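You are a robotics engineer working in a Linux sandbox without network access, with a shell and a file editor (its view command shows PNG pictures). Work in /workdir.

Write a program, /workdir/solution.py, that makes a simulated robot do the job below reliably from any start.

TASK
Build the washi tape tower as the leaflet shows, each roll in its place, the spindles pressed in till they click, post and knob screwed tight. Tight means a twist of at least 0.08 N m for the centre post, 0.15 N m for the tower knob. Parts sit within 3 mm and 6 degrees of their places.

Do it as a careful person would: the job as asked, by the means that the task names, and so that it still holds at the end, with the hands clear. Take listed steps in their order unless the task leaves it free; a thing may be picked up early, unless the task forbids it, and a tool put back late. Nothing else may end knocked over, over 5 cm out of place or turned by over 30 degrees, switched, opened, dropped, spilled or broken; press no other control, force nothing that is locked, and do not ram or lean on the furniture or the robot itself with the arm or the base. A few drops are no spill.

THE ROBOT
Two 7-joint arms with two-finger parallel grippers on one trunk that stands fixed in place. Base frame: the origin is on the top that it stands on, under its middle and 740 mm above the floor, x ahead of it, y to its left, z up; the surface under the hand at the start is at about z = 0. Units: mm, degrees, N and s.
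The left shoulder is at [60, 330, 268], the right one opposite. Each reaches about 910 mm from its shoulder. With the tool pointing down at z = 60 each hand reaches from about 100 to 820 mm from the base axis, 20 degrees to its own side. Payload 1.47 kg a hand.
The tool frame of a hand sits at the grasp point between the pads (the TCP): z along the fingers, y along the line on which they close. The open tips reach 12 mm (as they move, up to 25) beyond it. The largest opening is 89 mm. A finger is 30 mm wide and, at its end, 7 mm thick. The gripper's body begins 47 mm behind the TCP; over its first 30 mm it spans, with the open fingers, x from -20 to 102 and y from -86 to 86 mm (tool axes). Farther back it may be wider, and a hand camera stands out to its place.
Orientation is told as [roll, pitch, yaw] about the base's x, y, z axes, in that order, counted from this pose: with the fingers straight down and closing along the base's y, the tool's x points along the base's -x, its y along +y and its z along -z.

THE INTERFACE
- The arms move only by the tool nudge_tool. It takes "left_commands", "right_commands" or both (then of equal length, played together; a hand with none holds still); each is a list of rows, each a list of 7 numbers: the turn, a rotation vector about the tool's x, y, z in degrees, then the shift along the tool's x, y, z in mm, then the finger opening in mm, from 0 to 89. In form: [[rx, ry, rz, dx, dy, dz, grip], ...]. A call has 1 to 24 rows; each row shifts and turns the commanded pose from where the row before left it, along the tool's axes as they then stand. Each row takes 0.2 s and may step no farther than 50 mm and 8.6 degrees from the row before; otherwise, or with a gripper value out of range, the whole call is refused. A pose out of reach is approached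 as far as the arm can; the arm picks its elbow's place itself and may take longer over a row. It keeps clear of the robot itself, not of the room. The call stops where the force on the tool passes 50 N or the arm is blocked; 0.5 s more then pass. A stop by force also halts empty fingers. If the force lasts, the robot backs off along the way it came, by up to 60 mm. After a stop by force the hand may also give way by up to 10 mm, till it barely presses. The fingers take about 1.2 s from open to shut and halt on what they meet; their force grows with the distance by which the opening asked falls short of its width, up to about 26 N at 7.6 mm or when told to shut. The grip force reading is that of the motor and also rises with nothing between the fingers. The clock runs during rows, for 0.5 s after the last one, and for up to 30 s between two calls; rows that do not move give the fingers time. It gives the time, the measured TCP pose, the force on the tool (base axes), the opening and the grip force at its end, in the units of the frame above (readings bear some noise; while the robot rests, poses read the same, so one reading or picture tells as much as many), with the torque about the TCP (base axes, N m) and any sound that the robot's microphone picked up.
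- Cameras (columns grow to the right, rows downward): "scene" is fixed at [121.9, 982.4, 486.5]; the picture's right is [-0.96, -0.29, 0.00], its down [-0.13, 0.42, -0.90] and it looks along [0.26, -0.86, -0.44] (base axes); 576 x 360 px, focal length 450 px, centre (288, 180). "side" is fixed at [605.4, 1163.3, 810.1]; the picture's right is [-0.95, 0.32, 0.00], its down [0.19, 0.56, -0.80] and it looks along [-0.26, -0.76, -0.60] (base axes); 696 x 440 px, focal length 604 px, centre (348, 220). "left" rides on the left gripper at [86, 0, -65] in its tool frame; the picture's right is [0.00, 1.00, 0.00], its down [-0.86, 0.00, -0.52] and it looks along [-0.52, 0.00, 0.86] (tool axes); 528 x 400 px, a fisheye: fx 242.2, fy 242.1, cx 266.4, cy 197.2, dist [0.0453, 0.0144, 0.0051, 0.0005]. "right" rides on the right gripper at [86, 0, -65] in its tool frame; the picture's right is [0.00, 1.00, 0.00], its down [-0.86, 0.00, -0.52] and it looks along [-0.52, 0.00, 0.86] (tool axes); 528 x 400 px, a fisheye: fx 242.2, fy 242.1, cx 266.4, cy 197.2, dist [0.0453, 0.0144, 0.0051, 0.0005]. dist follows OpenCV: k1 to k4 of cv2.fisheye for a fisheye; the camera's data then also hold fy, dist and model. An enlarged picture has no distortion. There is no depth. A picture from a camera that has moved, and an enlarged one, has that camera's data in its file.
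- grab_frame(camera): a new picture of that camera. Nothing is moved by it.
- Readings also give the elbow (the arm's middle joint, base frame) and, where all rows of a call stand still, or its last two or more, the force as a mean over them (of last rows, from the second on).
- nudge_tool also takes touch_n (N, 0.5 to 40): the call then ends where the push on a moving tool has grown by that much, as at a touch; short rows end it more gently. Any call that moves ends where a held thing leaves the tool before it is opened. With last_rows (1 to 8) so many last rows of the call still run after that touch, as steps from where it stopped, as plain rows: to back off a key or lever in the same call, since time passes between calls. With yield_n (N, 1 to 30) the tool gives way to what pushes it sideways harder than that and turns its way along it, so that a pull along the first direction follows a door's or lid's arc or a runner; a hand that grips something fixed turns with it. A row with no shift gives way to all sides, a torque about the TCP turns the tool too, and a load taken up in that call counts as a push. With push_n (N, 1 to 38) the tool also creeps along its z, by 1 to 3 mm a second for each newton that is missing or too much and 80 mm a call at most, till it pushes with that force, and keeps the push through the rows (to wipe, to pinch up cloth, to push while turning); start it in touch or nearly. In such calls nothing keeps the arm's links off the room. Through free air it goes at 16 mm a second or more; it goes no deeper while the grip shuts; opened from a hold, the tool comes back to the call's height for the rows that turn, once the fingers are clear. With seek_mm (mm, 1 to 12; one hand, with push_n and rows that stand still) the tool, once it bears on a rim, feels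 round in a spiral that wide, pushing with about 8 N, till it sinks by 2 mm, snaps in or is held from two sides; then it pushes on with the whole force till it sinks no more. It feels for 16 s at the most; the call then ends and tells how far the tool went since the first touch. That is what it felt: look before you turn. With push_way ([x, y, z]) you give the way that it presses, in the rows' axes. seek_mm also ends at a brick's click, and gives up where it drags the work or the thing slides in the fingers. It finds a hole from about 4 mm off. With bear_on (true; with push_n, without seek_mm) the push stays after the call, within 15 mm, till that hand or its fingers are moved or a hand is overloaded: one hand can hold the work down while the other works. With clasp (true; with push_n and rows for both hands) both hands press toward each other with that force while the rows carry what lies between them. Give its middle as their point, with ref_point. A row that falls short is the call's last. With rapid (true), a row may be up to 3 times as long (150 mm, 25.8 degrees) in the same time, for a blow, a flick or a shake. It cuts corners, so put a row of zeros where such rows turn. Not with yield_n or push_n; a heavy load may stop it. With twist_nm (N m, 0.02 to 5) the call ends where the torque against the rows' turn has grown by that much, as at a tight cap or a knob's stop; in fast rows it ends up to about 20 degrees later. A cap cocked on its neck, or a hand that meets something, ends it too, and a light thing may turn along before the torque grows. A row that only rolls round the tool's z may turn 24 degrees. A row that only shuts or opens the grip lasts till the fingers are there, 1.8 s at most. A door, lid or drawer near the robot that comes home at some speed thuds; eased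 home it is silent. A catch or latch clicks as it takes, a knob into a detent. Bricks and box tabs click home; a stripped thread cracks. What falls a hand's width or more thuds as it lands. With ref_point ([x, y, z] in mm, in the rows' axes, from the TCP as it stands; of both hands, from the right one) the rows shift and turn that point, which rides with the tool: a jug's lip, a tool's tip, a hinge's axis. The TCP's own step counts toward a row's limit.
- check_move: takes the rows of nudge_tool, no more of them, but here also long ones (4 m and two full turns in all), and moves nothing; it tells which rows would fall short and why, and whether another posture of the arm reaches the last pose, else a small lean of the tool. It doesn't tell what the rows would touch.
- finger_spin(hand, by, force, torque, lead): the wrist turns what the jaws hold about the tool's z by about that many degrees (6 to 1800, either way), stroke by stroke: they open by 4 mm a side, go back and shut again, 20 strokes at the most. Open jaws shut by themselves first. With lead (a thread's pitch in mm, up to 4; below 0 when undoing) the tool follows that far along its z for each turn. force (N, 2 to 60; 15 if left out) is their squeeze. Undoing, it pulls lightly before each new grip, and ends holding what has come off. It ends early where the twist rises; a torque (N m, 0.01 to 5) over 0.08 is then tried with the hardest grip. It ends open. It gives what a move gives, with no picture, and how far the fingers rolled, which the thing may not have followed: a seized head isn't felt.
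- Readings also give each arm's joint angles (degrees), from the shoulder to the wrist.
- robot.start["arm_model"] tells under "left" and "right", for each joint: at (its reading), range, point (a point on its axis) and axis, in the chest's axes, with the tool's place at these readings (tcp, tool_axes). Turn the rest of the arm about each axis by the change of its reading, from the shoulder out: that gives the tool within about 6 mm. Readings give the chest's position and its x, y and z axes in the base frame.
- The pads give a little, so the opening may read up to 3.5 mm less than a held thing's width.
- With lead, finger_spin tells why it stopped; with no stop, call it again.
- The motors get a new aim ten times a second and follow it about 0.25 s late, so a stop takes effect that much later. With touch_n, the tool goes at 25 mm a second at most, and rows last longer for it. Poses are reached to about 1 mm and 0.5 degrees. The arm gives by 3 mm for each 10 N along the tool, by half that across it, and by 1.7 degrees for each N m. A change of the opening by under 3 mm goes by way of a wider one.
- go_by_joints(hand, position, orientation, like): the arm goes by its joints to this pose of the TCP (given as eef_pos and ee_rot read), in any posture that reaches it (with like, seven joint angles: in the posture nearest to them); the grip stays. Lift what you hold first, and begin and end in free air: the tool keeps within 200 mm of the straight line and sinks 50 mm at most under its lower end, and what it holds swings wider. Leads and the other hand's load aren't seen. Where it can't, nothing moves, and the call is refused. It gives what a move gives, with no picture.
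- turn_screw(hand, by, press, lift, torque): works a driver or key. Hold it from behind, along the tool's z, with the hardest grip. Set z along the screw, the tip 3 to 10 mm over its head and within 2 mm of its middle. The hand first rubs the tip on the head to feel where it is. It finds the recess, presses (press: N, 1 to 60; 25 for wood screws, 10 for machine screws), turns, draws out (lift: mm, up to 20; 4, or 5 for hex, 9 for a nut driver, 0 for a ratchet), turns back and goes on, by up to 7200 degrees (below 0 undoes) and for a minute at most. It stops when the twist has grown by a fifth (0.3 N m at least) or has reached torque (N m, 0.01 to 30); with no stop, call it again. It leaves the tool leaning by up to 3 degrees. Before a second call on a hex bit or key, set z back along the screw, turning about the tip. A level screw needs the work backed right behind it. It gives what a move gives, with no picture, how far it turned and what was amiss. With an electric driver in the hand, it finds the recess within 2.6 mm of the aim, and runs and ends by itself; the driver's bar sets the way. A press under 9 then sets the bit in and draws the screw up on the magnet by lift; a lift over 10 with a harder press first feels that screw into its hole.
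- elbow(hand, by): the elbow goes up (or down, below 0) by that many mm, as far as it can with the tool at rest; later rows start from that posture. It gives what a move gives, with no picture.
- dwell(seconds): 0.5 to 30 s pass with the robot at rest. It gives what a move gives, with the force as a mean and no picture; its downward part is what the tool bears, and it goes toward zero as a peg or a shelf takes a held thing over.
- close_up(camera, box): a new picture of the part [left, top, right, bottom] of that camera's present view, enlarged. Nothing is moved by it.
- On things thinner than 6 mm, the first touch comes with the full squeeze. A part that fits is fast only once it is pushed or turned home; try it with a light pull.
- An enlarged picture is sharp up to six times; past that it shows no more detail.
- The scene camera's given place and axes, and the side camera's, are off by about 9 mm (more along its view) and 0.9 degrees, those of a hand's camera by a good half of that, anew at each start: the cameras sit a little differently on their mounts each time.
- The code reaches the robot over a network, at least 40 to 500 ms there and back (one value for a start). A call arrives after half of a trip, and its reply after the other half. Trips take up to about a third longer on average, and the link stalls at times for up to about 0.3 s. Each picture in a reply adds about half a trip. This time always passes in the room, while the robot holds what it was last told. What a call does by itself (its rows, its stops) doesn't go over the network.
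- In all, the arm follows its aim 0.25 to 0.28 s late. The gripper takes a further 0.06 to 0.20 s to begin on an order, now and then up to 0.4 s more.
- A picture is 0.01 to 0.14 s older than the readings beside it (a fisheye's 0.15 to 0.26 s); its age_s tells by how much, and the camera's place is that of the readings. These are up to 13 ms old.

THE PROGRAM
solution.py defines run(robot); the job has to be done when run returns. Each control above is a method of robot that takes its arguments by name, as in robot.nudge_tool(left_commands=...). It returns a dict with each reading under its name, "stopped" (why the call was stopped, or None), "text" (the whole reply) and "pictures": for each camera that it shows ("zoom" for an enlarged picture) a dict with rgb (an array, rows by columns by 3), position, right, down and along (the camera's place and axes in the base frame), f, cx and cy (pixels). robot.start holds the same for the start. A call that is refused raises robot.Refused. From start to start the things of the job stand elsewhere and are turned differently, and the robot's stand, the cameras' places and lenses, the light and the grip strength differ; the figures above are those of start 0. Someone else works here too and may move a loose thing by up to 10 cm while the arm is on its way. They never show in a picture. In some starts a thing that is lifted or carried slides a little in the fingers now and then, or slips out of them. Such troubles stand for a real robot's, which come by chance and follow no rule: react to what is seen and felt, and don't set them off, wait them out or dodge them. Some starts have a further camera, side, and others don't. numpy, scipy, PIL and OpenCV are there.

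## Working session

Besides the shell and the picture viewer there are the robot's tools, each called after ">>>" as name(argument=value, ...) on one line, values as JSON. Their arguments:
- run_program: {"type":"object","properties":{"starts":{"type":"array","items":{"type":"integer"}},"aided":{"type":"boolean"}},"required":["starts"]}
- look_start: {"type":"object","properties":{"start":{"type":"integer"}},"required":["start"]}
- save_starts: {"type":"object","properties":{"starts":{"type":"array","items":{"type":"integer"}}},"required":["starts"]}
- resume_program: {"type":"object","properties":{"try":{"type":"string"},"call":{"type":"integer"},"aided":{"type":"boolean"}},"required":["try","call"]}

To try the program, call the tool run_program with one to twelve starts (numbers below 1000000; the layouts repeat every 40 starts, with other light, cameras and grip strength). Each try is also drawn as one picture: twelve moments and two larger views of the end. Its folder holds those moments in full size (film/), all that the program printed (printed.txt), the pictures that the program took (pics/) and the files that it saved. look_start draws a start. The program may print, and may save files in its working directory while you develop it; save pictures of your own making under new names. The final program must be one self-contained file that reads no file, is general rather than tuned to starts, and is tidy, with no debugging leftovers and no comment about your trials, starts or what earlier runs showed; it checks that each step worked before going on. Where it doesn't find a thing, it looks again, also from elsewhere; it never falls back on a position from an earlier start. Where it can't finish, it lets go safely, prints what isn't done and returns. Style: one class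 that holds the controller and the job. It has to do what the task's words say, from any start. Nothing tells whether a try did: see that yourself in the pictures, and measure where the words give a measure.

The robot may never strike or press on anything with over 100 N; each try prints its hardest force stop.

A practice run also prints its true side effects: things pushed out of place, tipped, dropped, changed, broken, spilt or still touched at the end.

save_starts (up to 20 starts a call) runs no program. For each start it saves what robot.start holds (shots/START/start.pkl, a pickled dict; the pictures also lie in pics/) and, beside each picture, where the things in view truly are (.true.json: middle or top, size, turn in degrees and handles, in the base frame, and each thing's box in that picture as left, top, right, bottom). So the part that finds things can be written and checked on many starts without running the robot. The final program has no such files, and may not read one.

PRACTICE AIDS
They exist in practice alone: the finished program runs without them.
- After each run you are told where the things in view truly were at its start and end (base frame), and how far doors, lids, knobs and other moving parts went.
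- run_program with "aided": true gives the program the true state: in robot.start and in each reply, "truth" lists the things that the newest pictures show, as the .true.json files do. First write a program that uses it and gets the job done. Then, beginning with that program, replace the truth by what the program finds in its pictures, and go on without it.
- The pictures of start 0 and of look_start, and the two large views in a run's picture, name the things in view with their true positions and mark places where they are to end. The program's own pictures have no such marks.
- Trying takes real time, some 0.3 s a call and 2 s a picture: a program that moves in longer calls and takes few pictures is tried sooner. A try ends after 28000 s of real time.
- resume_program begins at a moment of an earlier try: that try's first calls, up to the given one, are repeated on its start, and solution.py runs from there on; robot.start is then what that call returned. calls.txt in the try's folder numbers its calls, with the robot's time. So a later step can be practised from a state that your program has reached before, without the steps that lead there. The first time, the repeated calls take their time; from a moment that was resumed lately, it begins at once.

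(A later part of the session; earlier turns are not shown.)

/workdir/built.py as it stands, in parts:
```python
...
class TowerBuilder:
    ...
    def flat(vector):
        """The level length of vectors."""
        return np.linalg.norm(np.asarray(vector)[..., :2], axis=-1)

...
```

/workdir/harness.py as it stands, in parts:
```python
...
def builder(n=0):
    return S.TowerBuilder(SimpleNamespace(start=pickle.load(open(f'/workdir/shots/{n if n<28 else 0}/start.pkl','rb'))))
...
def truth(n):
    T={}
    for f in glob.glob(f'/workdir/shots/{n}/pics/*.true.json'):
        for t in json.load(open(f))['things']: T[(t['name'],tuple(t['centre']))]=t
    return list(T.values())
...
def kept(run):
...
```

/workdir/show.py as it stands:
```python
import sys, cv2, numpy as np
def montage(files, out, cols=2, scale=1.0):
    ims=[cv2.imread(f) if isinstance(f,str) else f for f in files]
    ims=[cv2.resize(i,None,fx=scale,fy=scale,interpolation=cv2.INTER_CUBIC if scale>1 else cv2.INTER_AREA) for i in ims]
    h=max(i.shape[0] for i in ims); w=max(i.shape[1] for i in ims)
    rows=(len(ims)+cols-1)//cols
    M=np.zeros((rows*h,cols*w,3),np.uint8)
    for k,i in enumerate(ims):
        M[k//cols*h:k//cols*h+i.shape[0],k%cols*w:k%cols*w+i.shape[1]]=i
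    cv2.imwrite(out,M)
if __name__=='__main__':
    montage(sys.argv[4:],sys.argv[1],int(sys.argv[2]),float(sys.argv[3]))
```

```bash
cd /workdir; for s in 6 10; do echo == $s; grep -h "RUNG\|HEARD\|TROUBLE\|speed\|STATIC\|END\|pressed\|SLOW\|stroke 7" runs/023_start$s/log.txt | cut -c1-200 | awk '/SLOW/{printf "%s:%s(%s,%s) ", substr($3,1,4), $6, $9, $NF; next}{print}' ; done; for s in 8 11; do echo == $s; sed -n '/plan centre/,$p' runs/023_start$s/log.txt | grep -v found | cut -c1-160 | head -50; done
```

```text
== 6
305 RUNG post 0.080 stopped True turned -1.800 moment 0.065 0.062 [0.24 0.51 0.23] dz 0.000 loose 0 base -11/0 plat -24/0 post -85/0
326 RUNG post 0.130 stopped True turned -8.200 moment -0.092 -0.039 [0.13 0.17 0.01] dz 0.000 loose 0 base -11/0 plat -24/0 post -93/0
368 HEARD nudge_tool snap
452 HEARD nudge_tool snap
512 HEARD nudge_tool snap
800 stroke 7 211.195 True [292.00 -4.90 123.50] 124.954 [0.76 -0.28 1.60] -0.020 0 base -29/0 plat -29/0 post -112/0
821 RUNG knob 0.080 stopped True turned -4.800 moment -0.025 -0.038 [-0.57 -0.35 0.01] dz 0.000 loose 0 base -30/0 plat -30/0 post -113/0
821 speed 0.030
0.71:-0.010(4.24],0) 1.43:0.040(5.54],0) 2.15:0.050(5.84],0) 2.86:0.000(5.74],0) 3.58:0.020(5.44],0) 4.30:0.040(4.54],0) 5.01:0.060(5.94],0) 5.73:0.030(6.34],0) 6.45:0.020(6.04],0) 7.17:0.020(3.74],0) 7.88:0.040(5.24],0) 8.60:0.020(5.44],0) 9.32:-0.020(4.74],0) 910 STATIC 0.027 -0.002 base -30/0 plat -30/0 post -113/0
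10.0:0.043(5.58],0) 10.7:0.062(5.28],0) 11.4:0.043(5.88],0) 12.1:0.103(6.38],0) 12.9:0.043(5.98],0) 13.6:0.073(5.68],0) 14.3:0.062(5.48],0) 15.0:0.092(7.38],0) 15.7:0.083(4.48],0) 16.4:0.053(4.68],0) 17.2:0.182(3.98],0) 17.9:0.043(4.78],0) 18.6:0.133(3.88],0) 1000 STATIC 0.048 0.045 base -31/0 plat -32/0 post -114/0
19.3:0.082(5.72],0) 20.0:0.133(6.32],0) 20.7:0.082(6.02],0) 21.5:0.062(6.02],0) 22.2:0.073(6.42],0) 1045 HEARD nudge_tool pop
22.9:0.122(3.42],1) 23.6:0.103(4.82],1) 24.3:0.103(4.52],1) 25.0:0.082(6.12],1) 25.8:0.092(5.82],1) 26.5:0.092(4.12],1) 1079 HEARD nudge_tool pop
27.2:0.103(4.82],2) 27.9:0.103(4.82],2) 1091 STATIC 0.080 0.053 base -32/0 plat -34/0 post -116/0
1103 HEARD nudge_tool pop
28.6:0.085(6.34],3) 29.3:0.085(6.24],3) 30.1:0.005(4.74],3) 30.8:0.065(4.64],3) 31.5:0.085(3.74],3) 32.2:0.065(4.84],3) 32.9:0.135(4.94],3) 33.6:0.085(4.74],3) 34.4:0.085(4.64],3) 35.1:0.075(4.64],3) 35.8:0.115(4.74],3) 36.5:0.115(4.94],3) 37.2:0.085(5.74],3) 1180 STATIC 0.060 0.038 base -35/0 plat -37/0 post -119/0
38.0:0.077(3.29],3) 38.7:0.087(7.59],3) 39.4:0.158(6.99],3) 1216 HEARD nudge_tool snap
40.1:0.098(5.79],2) 1222 HEARD nudge_tool pop
40.8:0.087(6.09],3) 41.5:0.158(7.09],3) 42.3:0.107(5.89],3) 43.0:0.198(5.89],3) 43.7:0.107(5.99],3) 44.4:0.098(5.29],3) 45.1:0.117(5.39],3) 45.8:0.077(5.89],3) 46.6:0.158(5.19],3) 1271 STATIC 0.107 0.083 base -39/0 plat -40/0 post -123/0
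47.3:0.057(5.47],3) 48.0:0.107(4.57],3) 48.7:0.118(4.17],3) 49.4:0.107(4.47],3) 50.1:0.107(3.57],3) 50.9:0.118(4.67],3) 51.6:0.118(5.07],3) 52.3:0.147(4.77],3) 53.0:0.207(3.97],3) 53.7:0.118(2.97],3) 54.4:0.128(7.37],3) 55.2:0.128(6.57],3) 55.9:0.177(5.47],3) 1362 STATIC 0.135 0.107 base -43/0 plat -45/0 post -127/0
1380 HEARD nudge_tool snap
56.6:0.085(3.92],2) 57.3:0.125(4.02],2) 58.0:0.175(4.52],2) 1397 HEARD nudge_tool pop
58.7:0.105(4.62],3) 59.5:0.125(5.02],3) 60.2:0.175(3.72],3) 60.9:0.105(5.02],3) 61.6:0.115(3.72],3) 62.3:0.115(5.42],3) 63.0:0.125(7.32],3) 63.8:0.115(5.52],3) 64.5:0.065(4.52],3) 65.2:0.125(6.92],3) 1452 STATIC 0.107 0.070 base -45/0 plat -47/0 post -129/0
1482 END 3 base -45/0 plat -47/0 post -129/0
1505 pressed 9.000 3 base -45/0 plat -47/0 post -129/0
1526 pressed 9.000 3 base -45/0 plat -47/0 post -129/0
1546 pressed 9.000 3 base -45/0 plat -47/0 post -129/0
1574 pressed 16.000 3 base -45/0 plat -46/0 post -128/0
1597 pressed 16.000 3 base -45/0 plat -46/0 post -128/0
1620 pressed 16.000 3 base -45/0 plat -46/0 post -128/0
== 10
375 RUNG post 0.080 stopped True turned -4.300 moment 0.028 -0.019 [-0.12 0.19 0.08] dz 0.000 loose 0 base -95/0 plat 121/0 post -99/0
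399 RUNG post 0.130 stopped True turned -7.800 moment -0.058 -0.057 [0.12 -0.24 0.38] dz 0.000 loose 0 base -94/0 plat 121/0 post -104/0
456 HEARD nudge_tool snap
519 HEARD nudge_tool snap
574 HEARD nudge_tool snap
900 stroke 7 216.472 True [413.60 286.50 126.10] 126.755 [0.43 0.05 0.94] -0.070 0 base -111/0 plat 129/0 post -121/0
925 RUNG knob 0.080 stopped True turned -1.100 moment -0.055 -0.028 [-1.08 0.19 0.22] dz 0.000 loose 0 base -111/0 plat 129/0 post -121/0
925 speed 0.120
2.86:0.065(5.53],0) 5.73:0.045(2.23],0) 8.60:0.065(5.03],0) 970 STATIC 0.020 0.017 base -112/0 plat 128/0 post -122/0
11.4:0.085(4.76],0) 14.3:0.065(3.26],0) 17.2:0.065(5.76],0) 1018 STATIC 0.028 0.008 base -112/0 plat 128/0 post -122/0
20.0:0.110(7.25],0) 22.9:0.090(4.05],0) 25.8:0.080(3.95],0) 1062 STATIC 0.048 0.020 base -113/0 plat 127/0 post -123/0
1085 HEARD nudge_tool pop
28.6:0.092(4.10],1) 1091 HEARD nudge_tool pop
31.5:0.143(3.30],2) 1098 HEARD nudge_tool pop
34.4:0.133(6.60],3) 1107 STATIC 0.055 0.060 base -115/0 plat 123/0 post -126/0
37.2:0.092(5.09],3) 40.1:0.163(2.59],3) 43.0:0.173(5.69],3) 1152 STATIC 0.088 0.080 base -117/0 plat 122/0 post -127/0
45.8:0.075(2.16],3) 48.7:0.095(4.96],3) 51.6:0.135(5.56],3) 1196 STATIC 0.025 0.025 base -117/0 plat 121/0 post -128/0
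54.4:0.165(3.68],3) 57.3:0.125(3.08],3) 60.2:0.135(5.38],3) 1241 STATIC 0.085 0.050 base -118/0 plat 121/0 post -129/0
1276 END 3 base -118/0 plat 121/0 post -129/0
1303 pressed 9.000 3 base -118/0 plat 121/0 post -129/0
1330 pressed 9.000 3 base -118/0 plat 121/0 post -129/0
1359 pressed 9.000 3 base -118/0 plat 121/0 post -129/0
1391 pressed 16.000 3 base -118/0 plat 121/0 post -129/0
1421 pressed 16.000 3 base -118/0 plat 121/0 post -129/0
1454 pressed 16.000 3 base -118/0 plat 121/0 post -129/0
== 8
117 plan centre post left lean 0.000 heading -60.000 21.926
150 pick centre post [340.16 -204.56 3.98] [0.07 0.05 -0.02] q 0.574
160 gripped 15.900 28.300 [0.05 0.00 58.00]
166      held [-0.56 -0.29 -0.00] [-0.00 0.06 0.00] 0.304
166 SLID [-2.63 -0.36 22.64] [0.01 1.86 0.00] 0.637
166   tower [295.25 -41.90 -0.22] [0.26 -0.40 -0.22] 0 -30.173 q 0.673
170      held [-0.69 -0.16 -0.00] [-0.05 0.14 0.00] 0.639
170   tower [295.01 -41.58 -0.08] [-0.23 0.33 0.13] 0 -30.178 q 0.655
175       [-1.78 0.97 8.48] [-0.06 -0.46 0.02]
177       [0.82 0.27 6.98] [0.15 -0.42 0.26]
178       [-0.28 1.07 4.78] [-0.06 -0.28 0.37]
180       [0.02 -0.23 3.98] [-0.23 0.20 -0.05]
181       [-0.38 -0.13 1.88] [0.11 -0.40 0.21]
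183       [0.22 0.27 -0.22] [0.02 -0.16 -0.02]
183      press [297.80 -46.10 101.80] [0.02 -0.16 -0.02]
185      press [297.90 -46.00 100.70] [0.29 -0.02 0.75]
186      press [297.30 -47.00 100.90] [0.47 -0.15 1.14]
188      press [298.00 -46.00 100.90] [-0.07 -0.55 1.23]
190      press [298.10 -46.20 100.90] [0.05 0.52 3.39]
190      press [298.10 -46.20 100.90] [0.05 0.52 3.39]
191      press [298.10 -46.20 100.90] [0.02 0.22 3.64]
193      press [297.20 -45.40 101.40] [0.13 -0.04 0.23]
193 seated [-0.38 0.97 5.96] 0
204   tower [295.12 -41.74 -0.08] [0.10 -0.16 0.00] 0 -30.231 q 0.543
204 inspect centre post [-0.35 0.05 4.58] q 0.101
216   tower [295.02 -41.40 -0.19] [-0.10 0.34 -0.10] 0 -30.225 q 0.540
216 inspect centre post [0.05 -0.31 3.13] q 0.093
222   tower [295.04 -41.55 -0.20] [0.02 -0.15 -0.01] 0 -30.205 q 0.542
222 inspect centre post [0.55 0.22 1.55] q 0.088
227   tower [295.17 -41.66 -0.08] [0.13 -0.11 0.12] 0 -30.176 q 0.552
227 inspect centre post [-0.32 -0.07 7.48] q 0.125
227 TROUBLE centre post it is not seen on the tower [295.90 -41.50 189.30] 27.500 0
255   tower [295.05 -41.49 -0.08] [-0.12 0.17 0.01] 0 -30.188 q 0.638
255 inspect centre post [-0.47 -0.08 9.07] q 0.118
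275   tower [294.89 -41.67 -0.01] [-0.16 -0.18 0.07] 0 -30.229 q 0.631
275 inspect centre post [0.08 -0.43 3.16] q 0.118
281   tower [295.02 -41.76 -0.29] [0.13 -0.10 -0.28] 0 -30.227 q 0.639
281 inspect centre post [0.94 0.48 1.83] q 0.116
287   tower [295.12 -41.72 -0.14] [0.10 0.04 0.16] 0 -30.211 q 0.641
287 inspect centre post [-0.38 0.05 6.57] q 0.130
296 base [295.06 -41.24 -0.06] 0.462 0.683
403 check left [302.06 -170.29 300.00] left hand would fall short: row 7, 8 (row 7: joint 1 at its end (1 is at the shoulder); short by 31.0 mm and 7.0 degrees;
403 check left [338.79 -246.09 300.00] left hand would fall short: row 6, 7, 8, 9, 10 (row 6: joint 1 at its end (1 is at the shoulder); short by 23.0 mm and 1.
521 missing ['centre post']
== 11
93 plan centre post left lean 0.000 heading -30.000 21.360
124 pick centre post [405.60 -87.68 3.97] [-0.37 -0.21 -0.03] q 0.685
131 gripped 16.100 27.900 [0.07 0.00 57.70]
134 TROUBLE centre post the left arm was stopped: stopped in row 7 (left hand): the held thing left the tool; the commanded pose is now the measured one [419.30
156 TROUBLE centre post no hand gets at it [428.10 -22.80 250.30] 88.200 0
191 TROUBLE centre post no hand gets at it [473.90 -159.10 250.20] 88.200 0
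```

```bash
cd /workdir; cat > t12.py <<'E'
from harness import *
rows=[]
for run in ('023_start6','023_start10'):
    K=[k for k in kept(run) if k['tag'].startswith('rung')]
    ims=[]
    for k in K:
        im=(255*(k['views'][0].rgb[...,::-1]/255.)**0.6).astype(np.uint8).copy(); cv2.putText(im,k['tag'],(5,20),0,.7,(255,255,255),2); ims.append(cv2.resize(im,(360,360)))
    ims+= [0*ims[0]]*(10-len(ims))
    rows+=[np.hstack(ims[:5]),np.hstack(ims[5:10])]
cv2.imwrite('v/a.png',np.vstack(rows))
E
python3 t12.py
```

```text
(no output)
```

View /workdir/v/a.png

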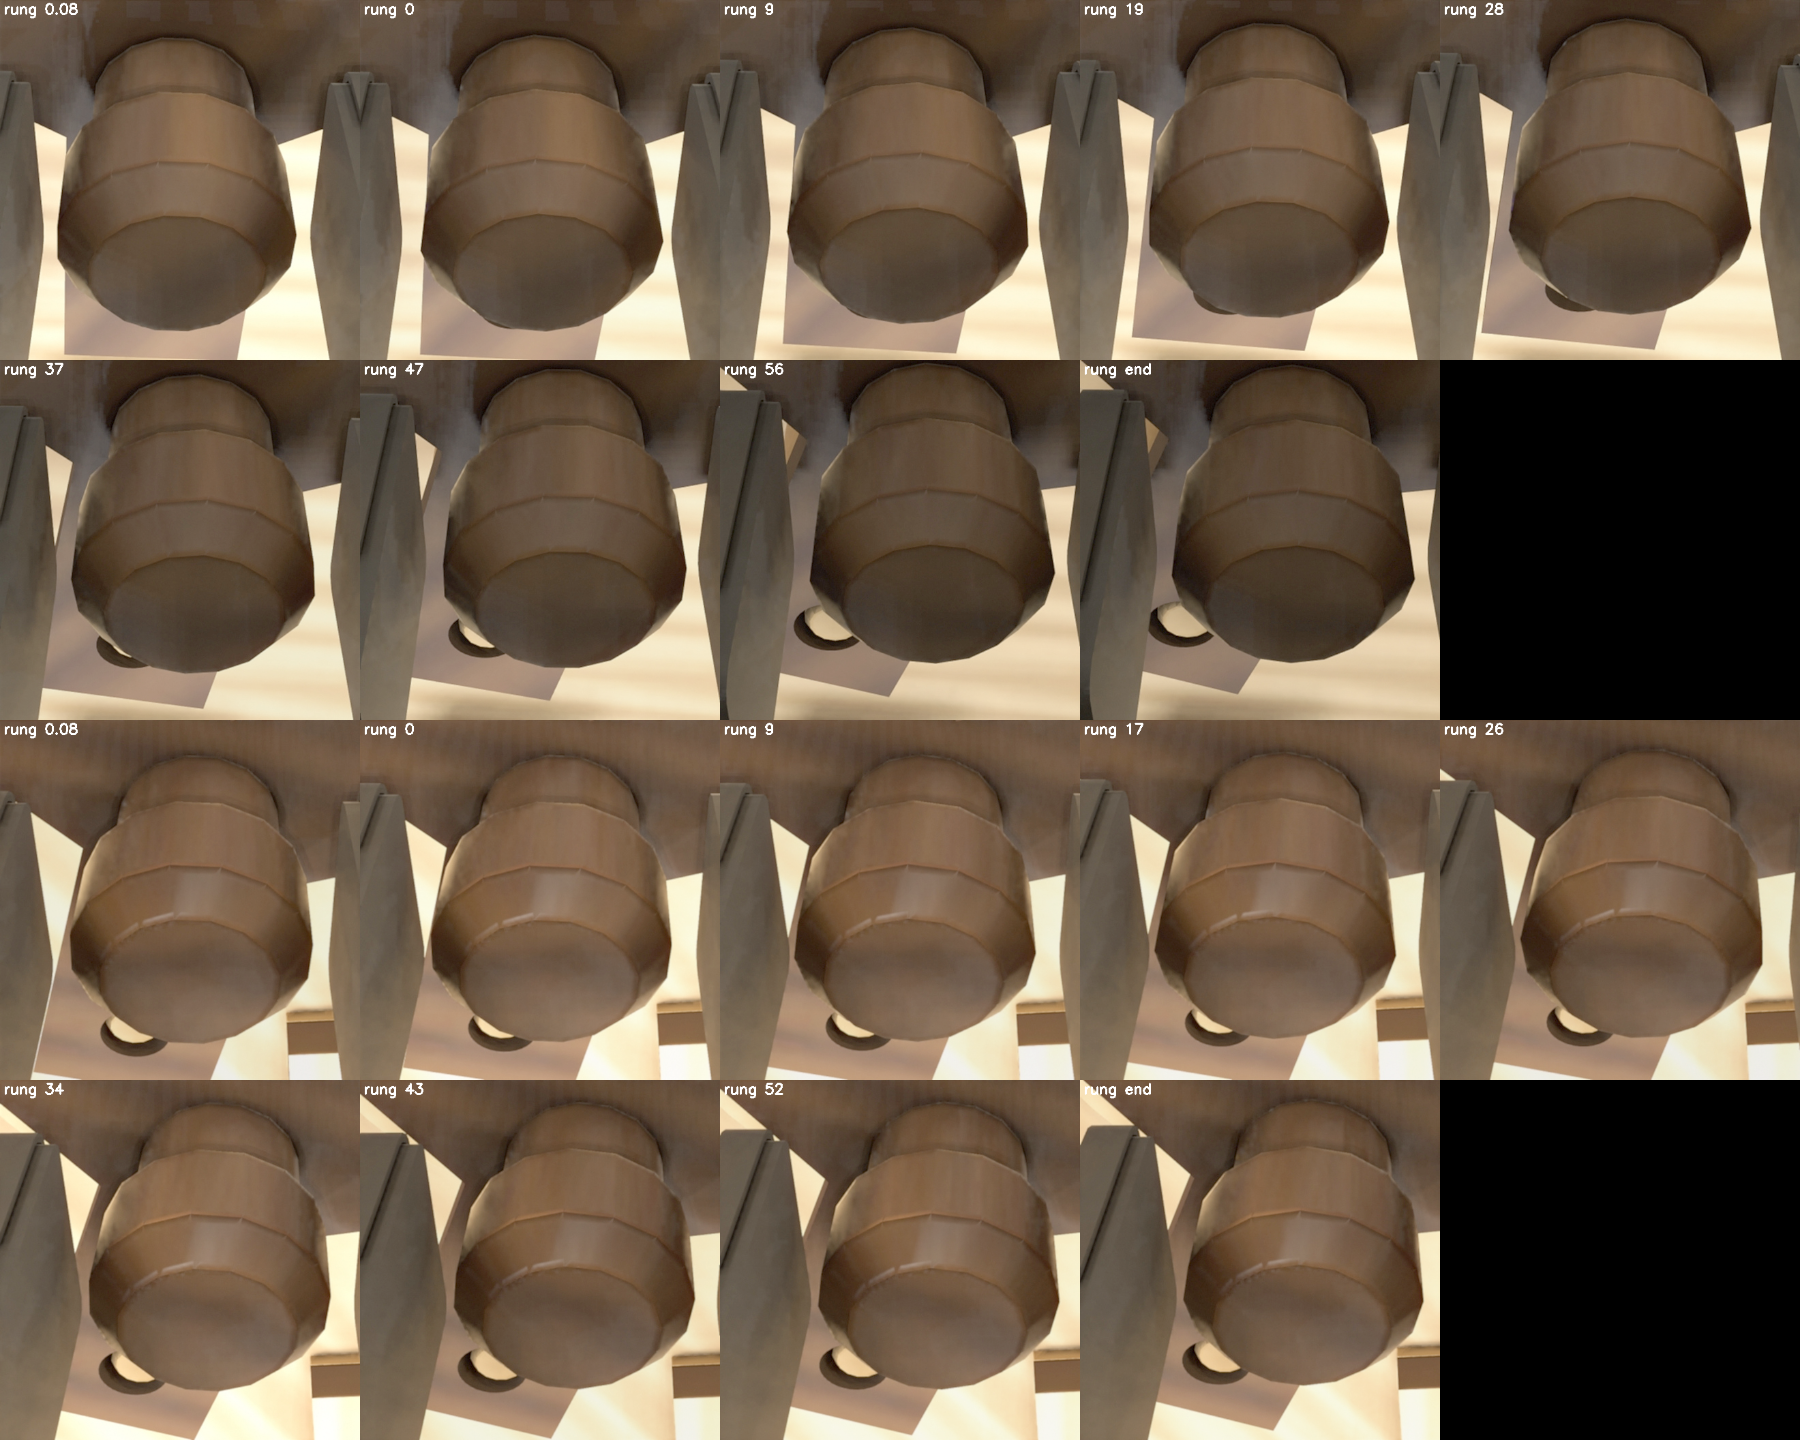

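```bash
cd /workdir; cat > t12.py <<'E'
from harness import *
K=[k for k in kept('022_start11') if k['tag'].startswith('rung')]
ims=[]
for k in K[:12]+K[14:26]:
    im=(255*(k['views'][0].rgb[...,::-1]/255.)**0.5).astype(np.uint8).copy(); im=cv2.resize(im,(440,440))[60:300]; cv2.putText(im,f"{k['tag']} t{k['time']:.0f}",(5,20),0,.6,(255,255,255),2); ims.append(im)
cv2.imwrite('v/a.png',np.vstack([np.hstack(ims[i:i+4]) for i in range(0,24,4)]))
E
python3 t12.py
```

```text
(no output)
```

View /workdir/v/a.png

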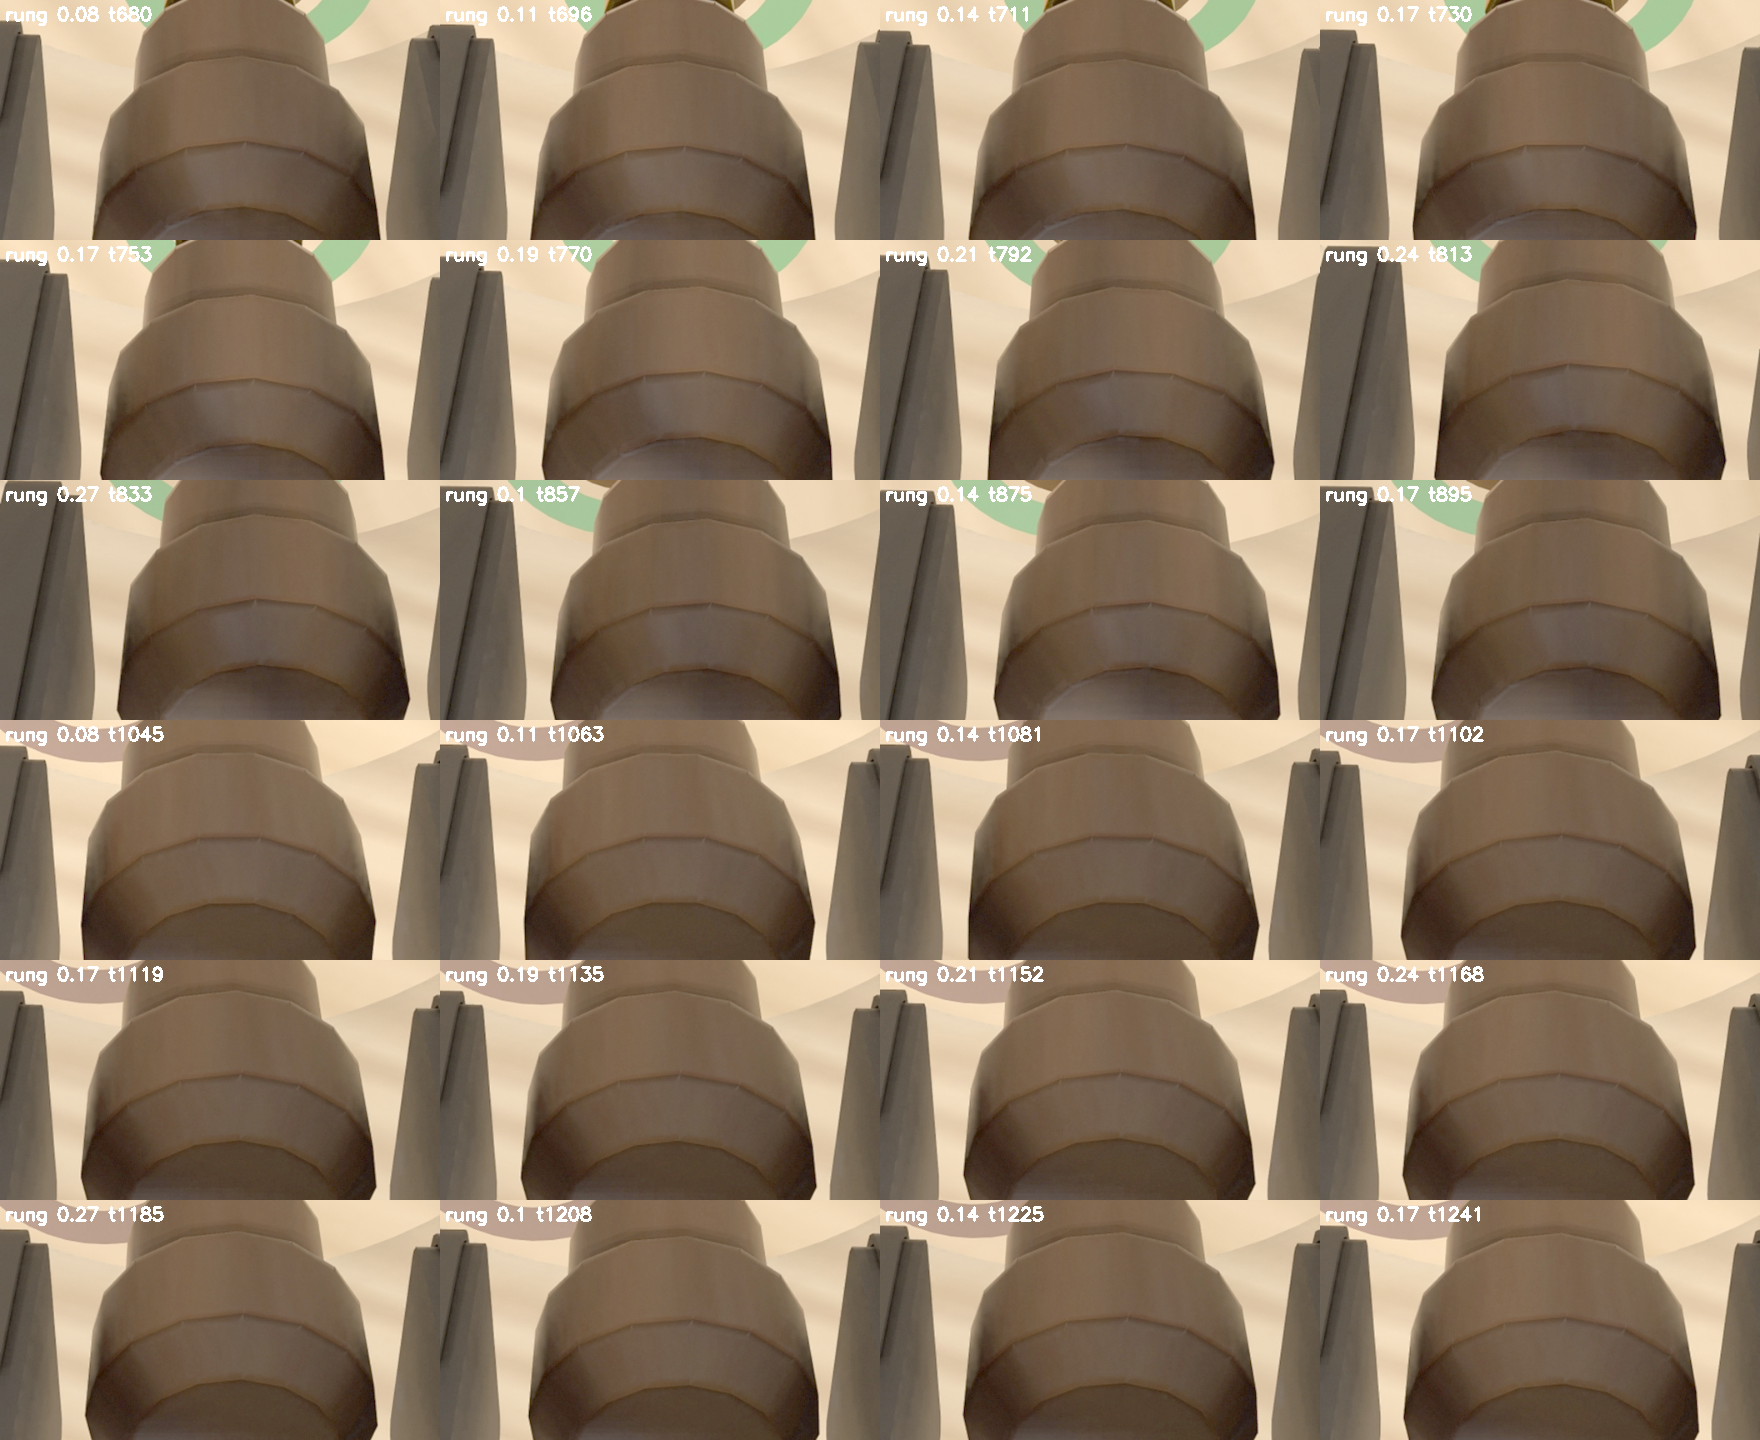

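```bash
cd /workdir; cat > t13.py <<'E'
from harness import *
for n in range(28):
    T=truth(n); b=builder(n)
    base=[t for t in T if 'tower base' in t['name']][0]
    p=np.array(base['centre'],float)
    print(n,p[:2],[round(float(b.flat(p-a.shoulder))) for a in b.arms.values()])
print(np.array(b.arms['left'].model['range']),np.array(b.arms['right'].model['range']))
E
python3 t13.py
```

```text
0 [368. 117.] [374, 543]
1 [230. 383.] [178, 733]
2 [425. 412.] [374, 827]
3 [386.  15.] [453, 475]
4 [408.  86.] [425, 542]
5 [377. 236.] [331, 649]
6 [284.  -8.] [405, 392]
7 [405.  22.] [462, 493]
8 [295. -43.] [441, 371]
9 [408. 333.] [348, 749]
10 [408. 294.] [350, 714]
11 [429.  50.] [463, 530]
12 [403. 285.] [346, 704]
13 [366. -54.] [491, 412]
14 [315. -52.] [459, 377]
15 [386.  15.] [453, 475]
16 [456.  41.] [490, 543]
17 [401.   1.] [474, 475]
18 [336. 165.] [322, 567]
19 [388. -42.] [496, 436]
20 [374. 104.] [387, 536]
21 [335.  22.] [413, 447]
22 [409.  13.] [471, 489]
23 [390. -39.] [495, 440]
24 [423.   1.] [490, 491]
25 [387.  82.] [410, 526]
26 [291.  35.] [375, 432]
27 [333.  21.] [412, 445]
[[-175.  175.]
 [-116.  118.]
 [-175.  175.]
 [  -3.  181.]
 [-175.  175.]
 [ -95.  178.]
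 [-175.  175.]] [[-175.  175.]
 [-116.  118.]
 [-175.  175.]
 [  -3.  181.]
 [-175.  175.]
 [ -95.  178.]
 [-175.  175.]]
```

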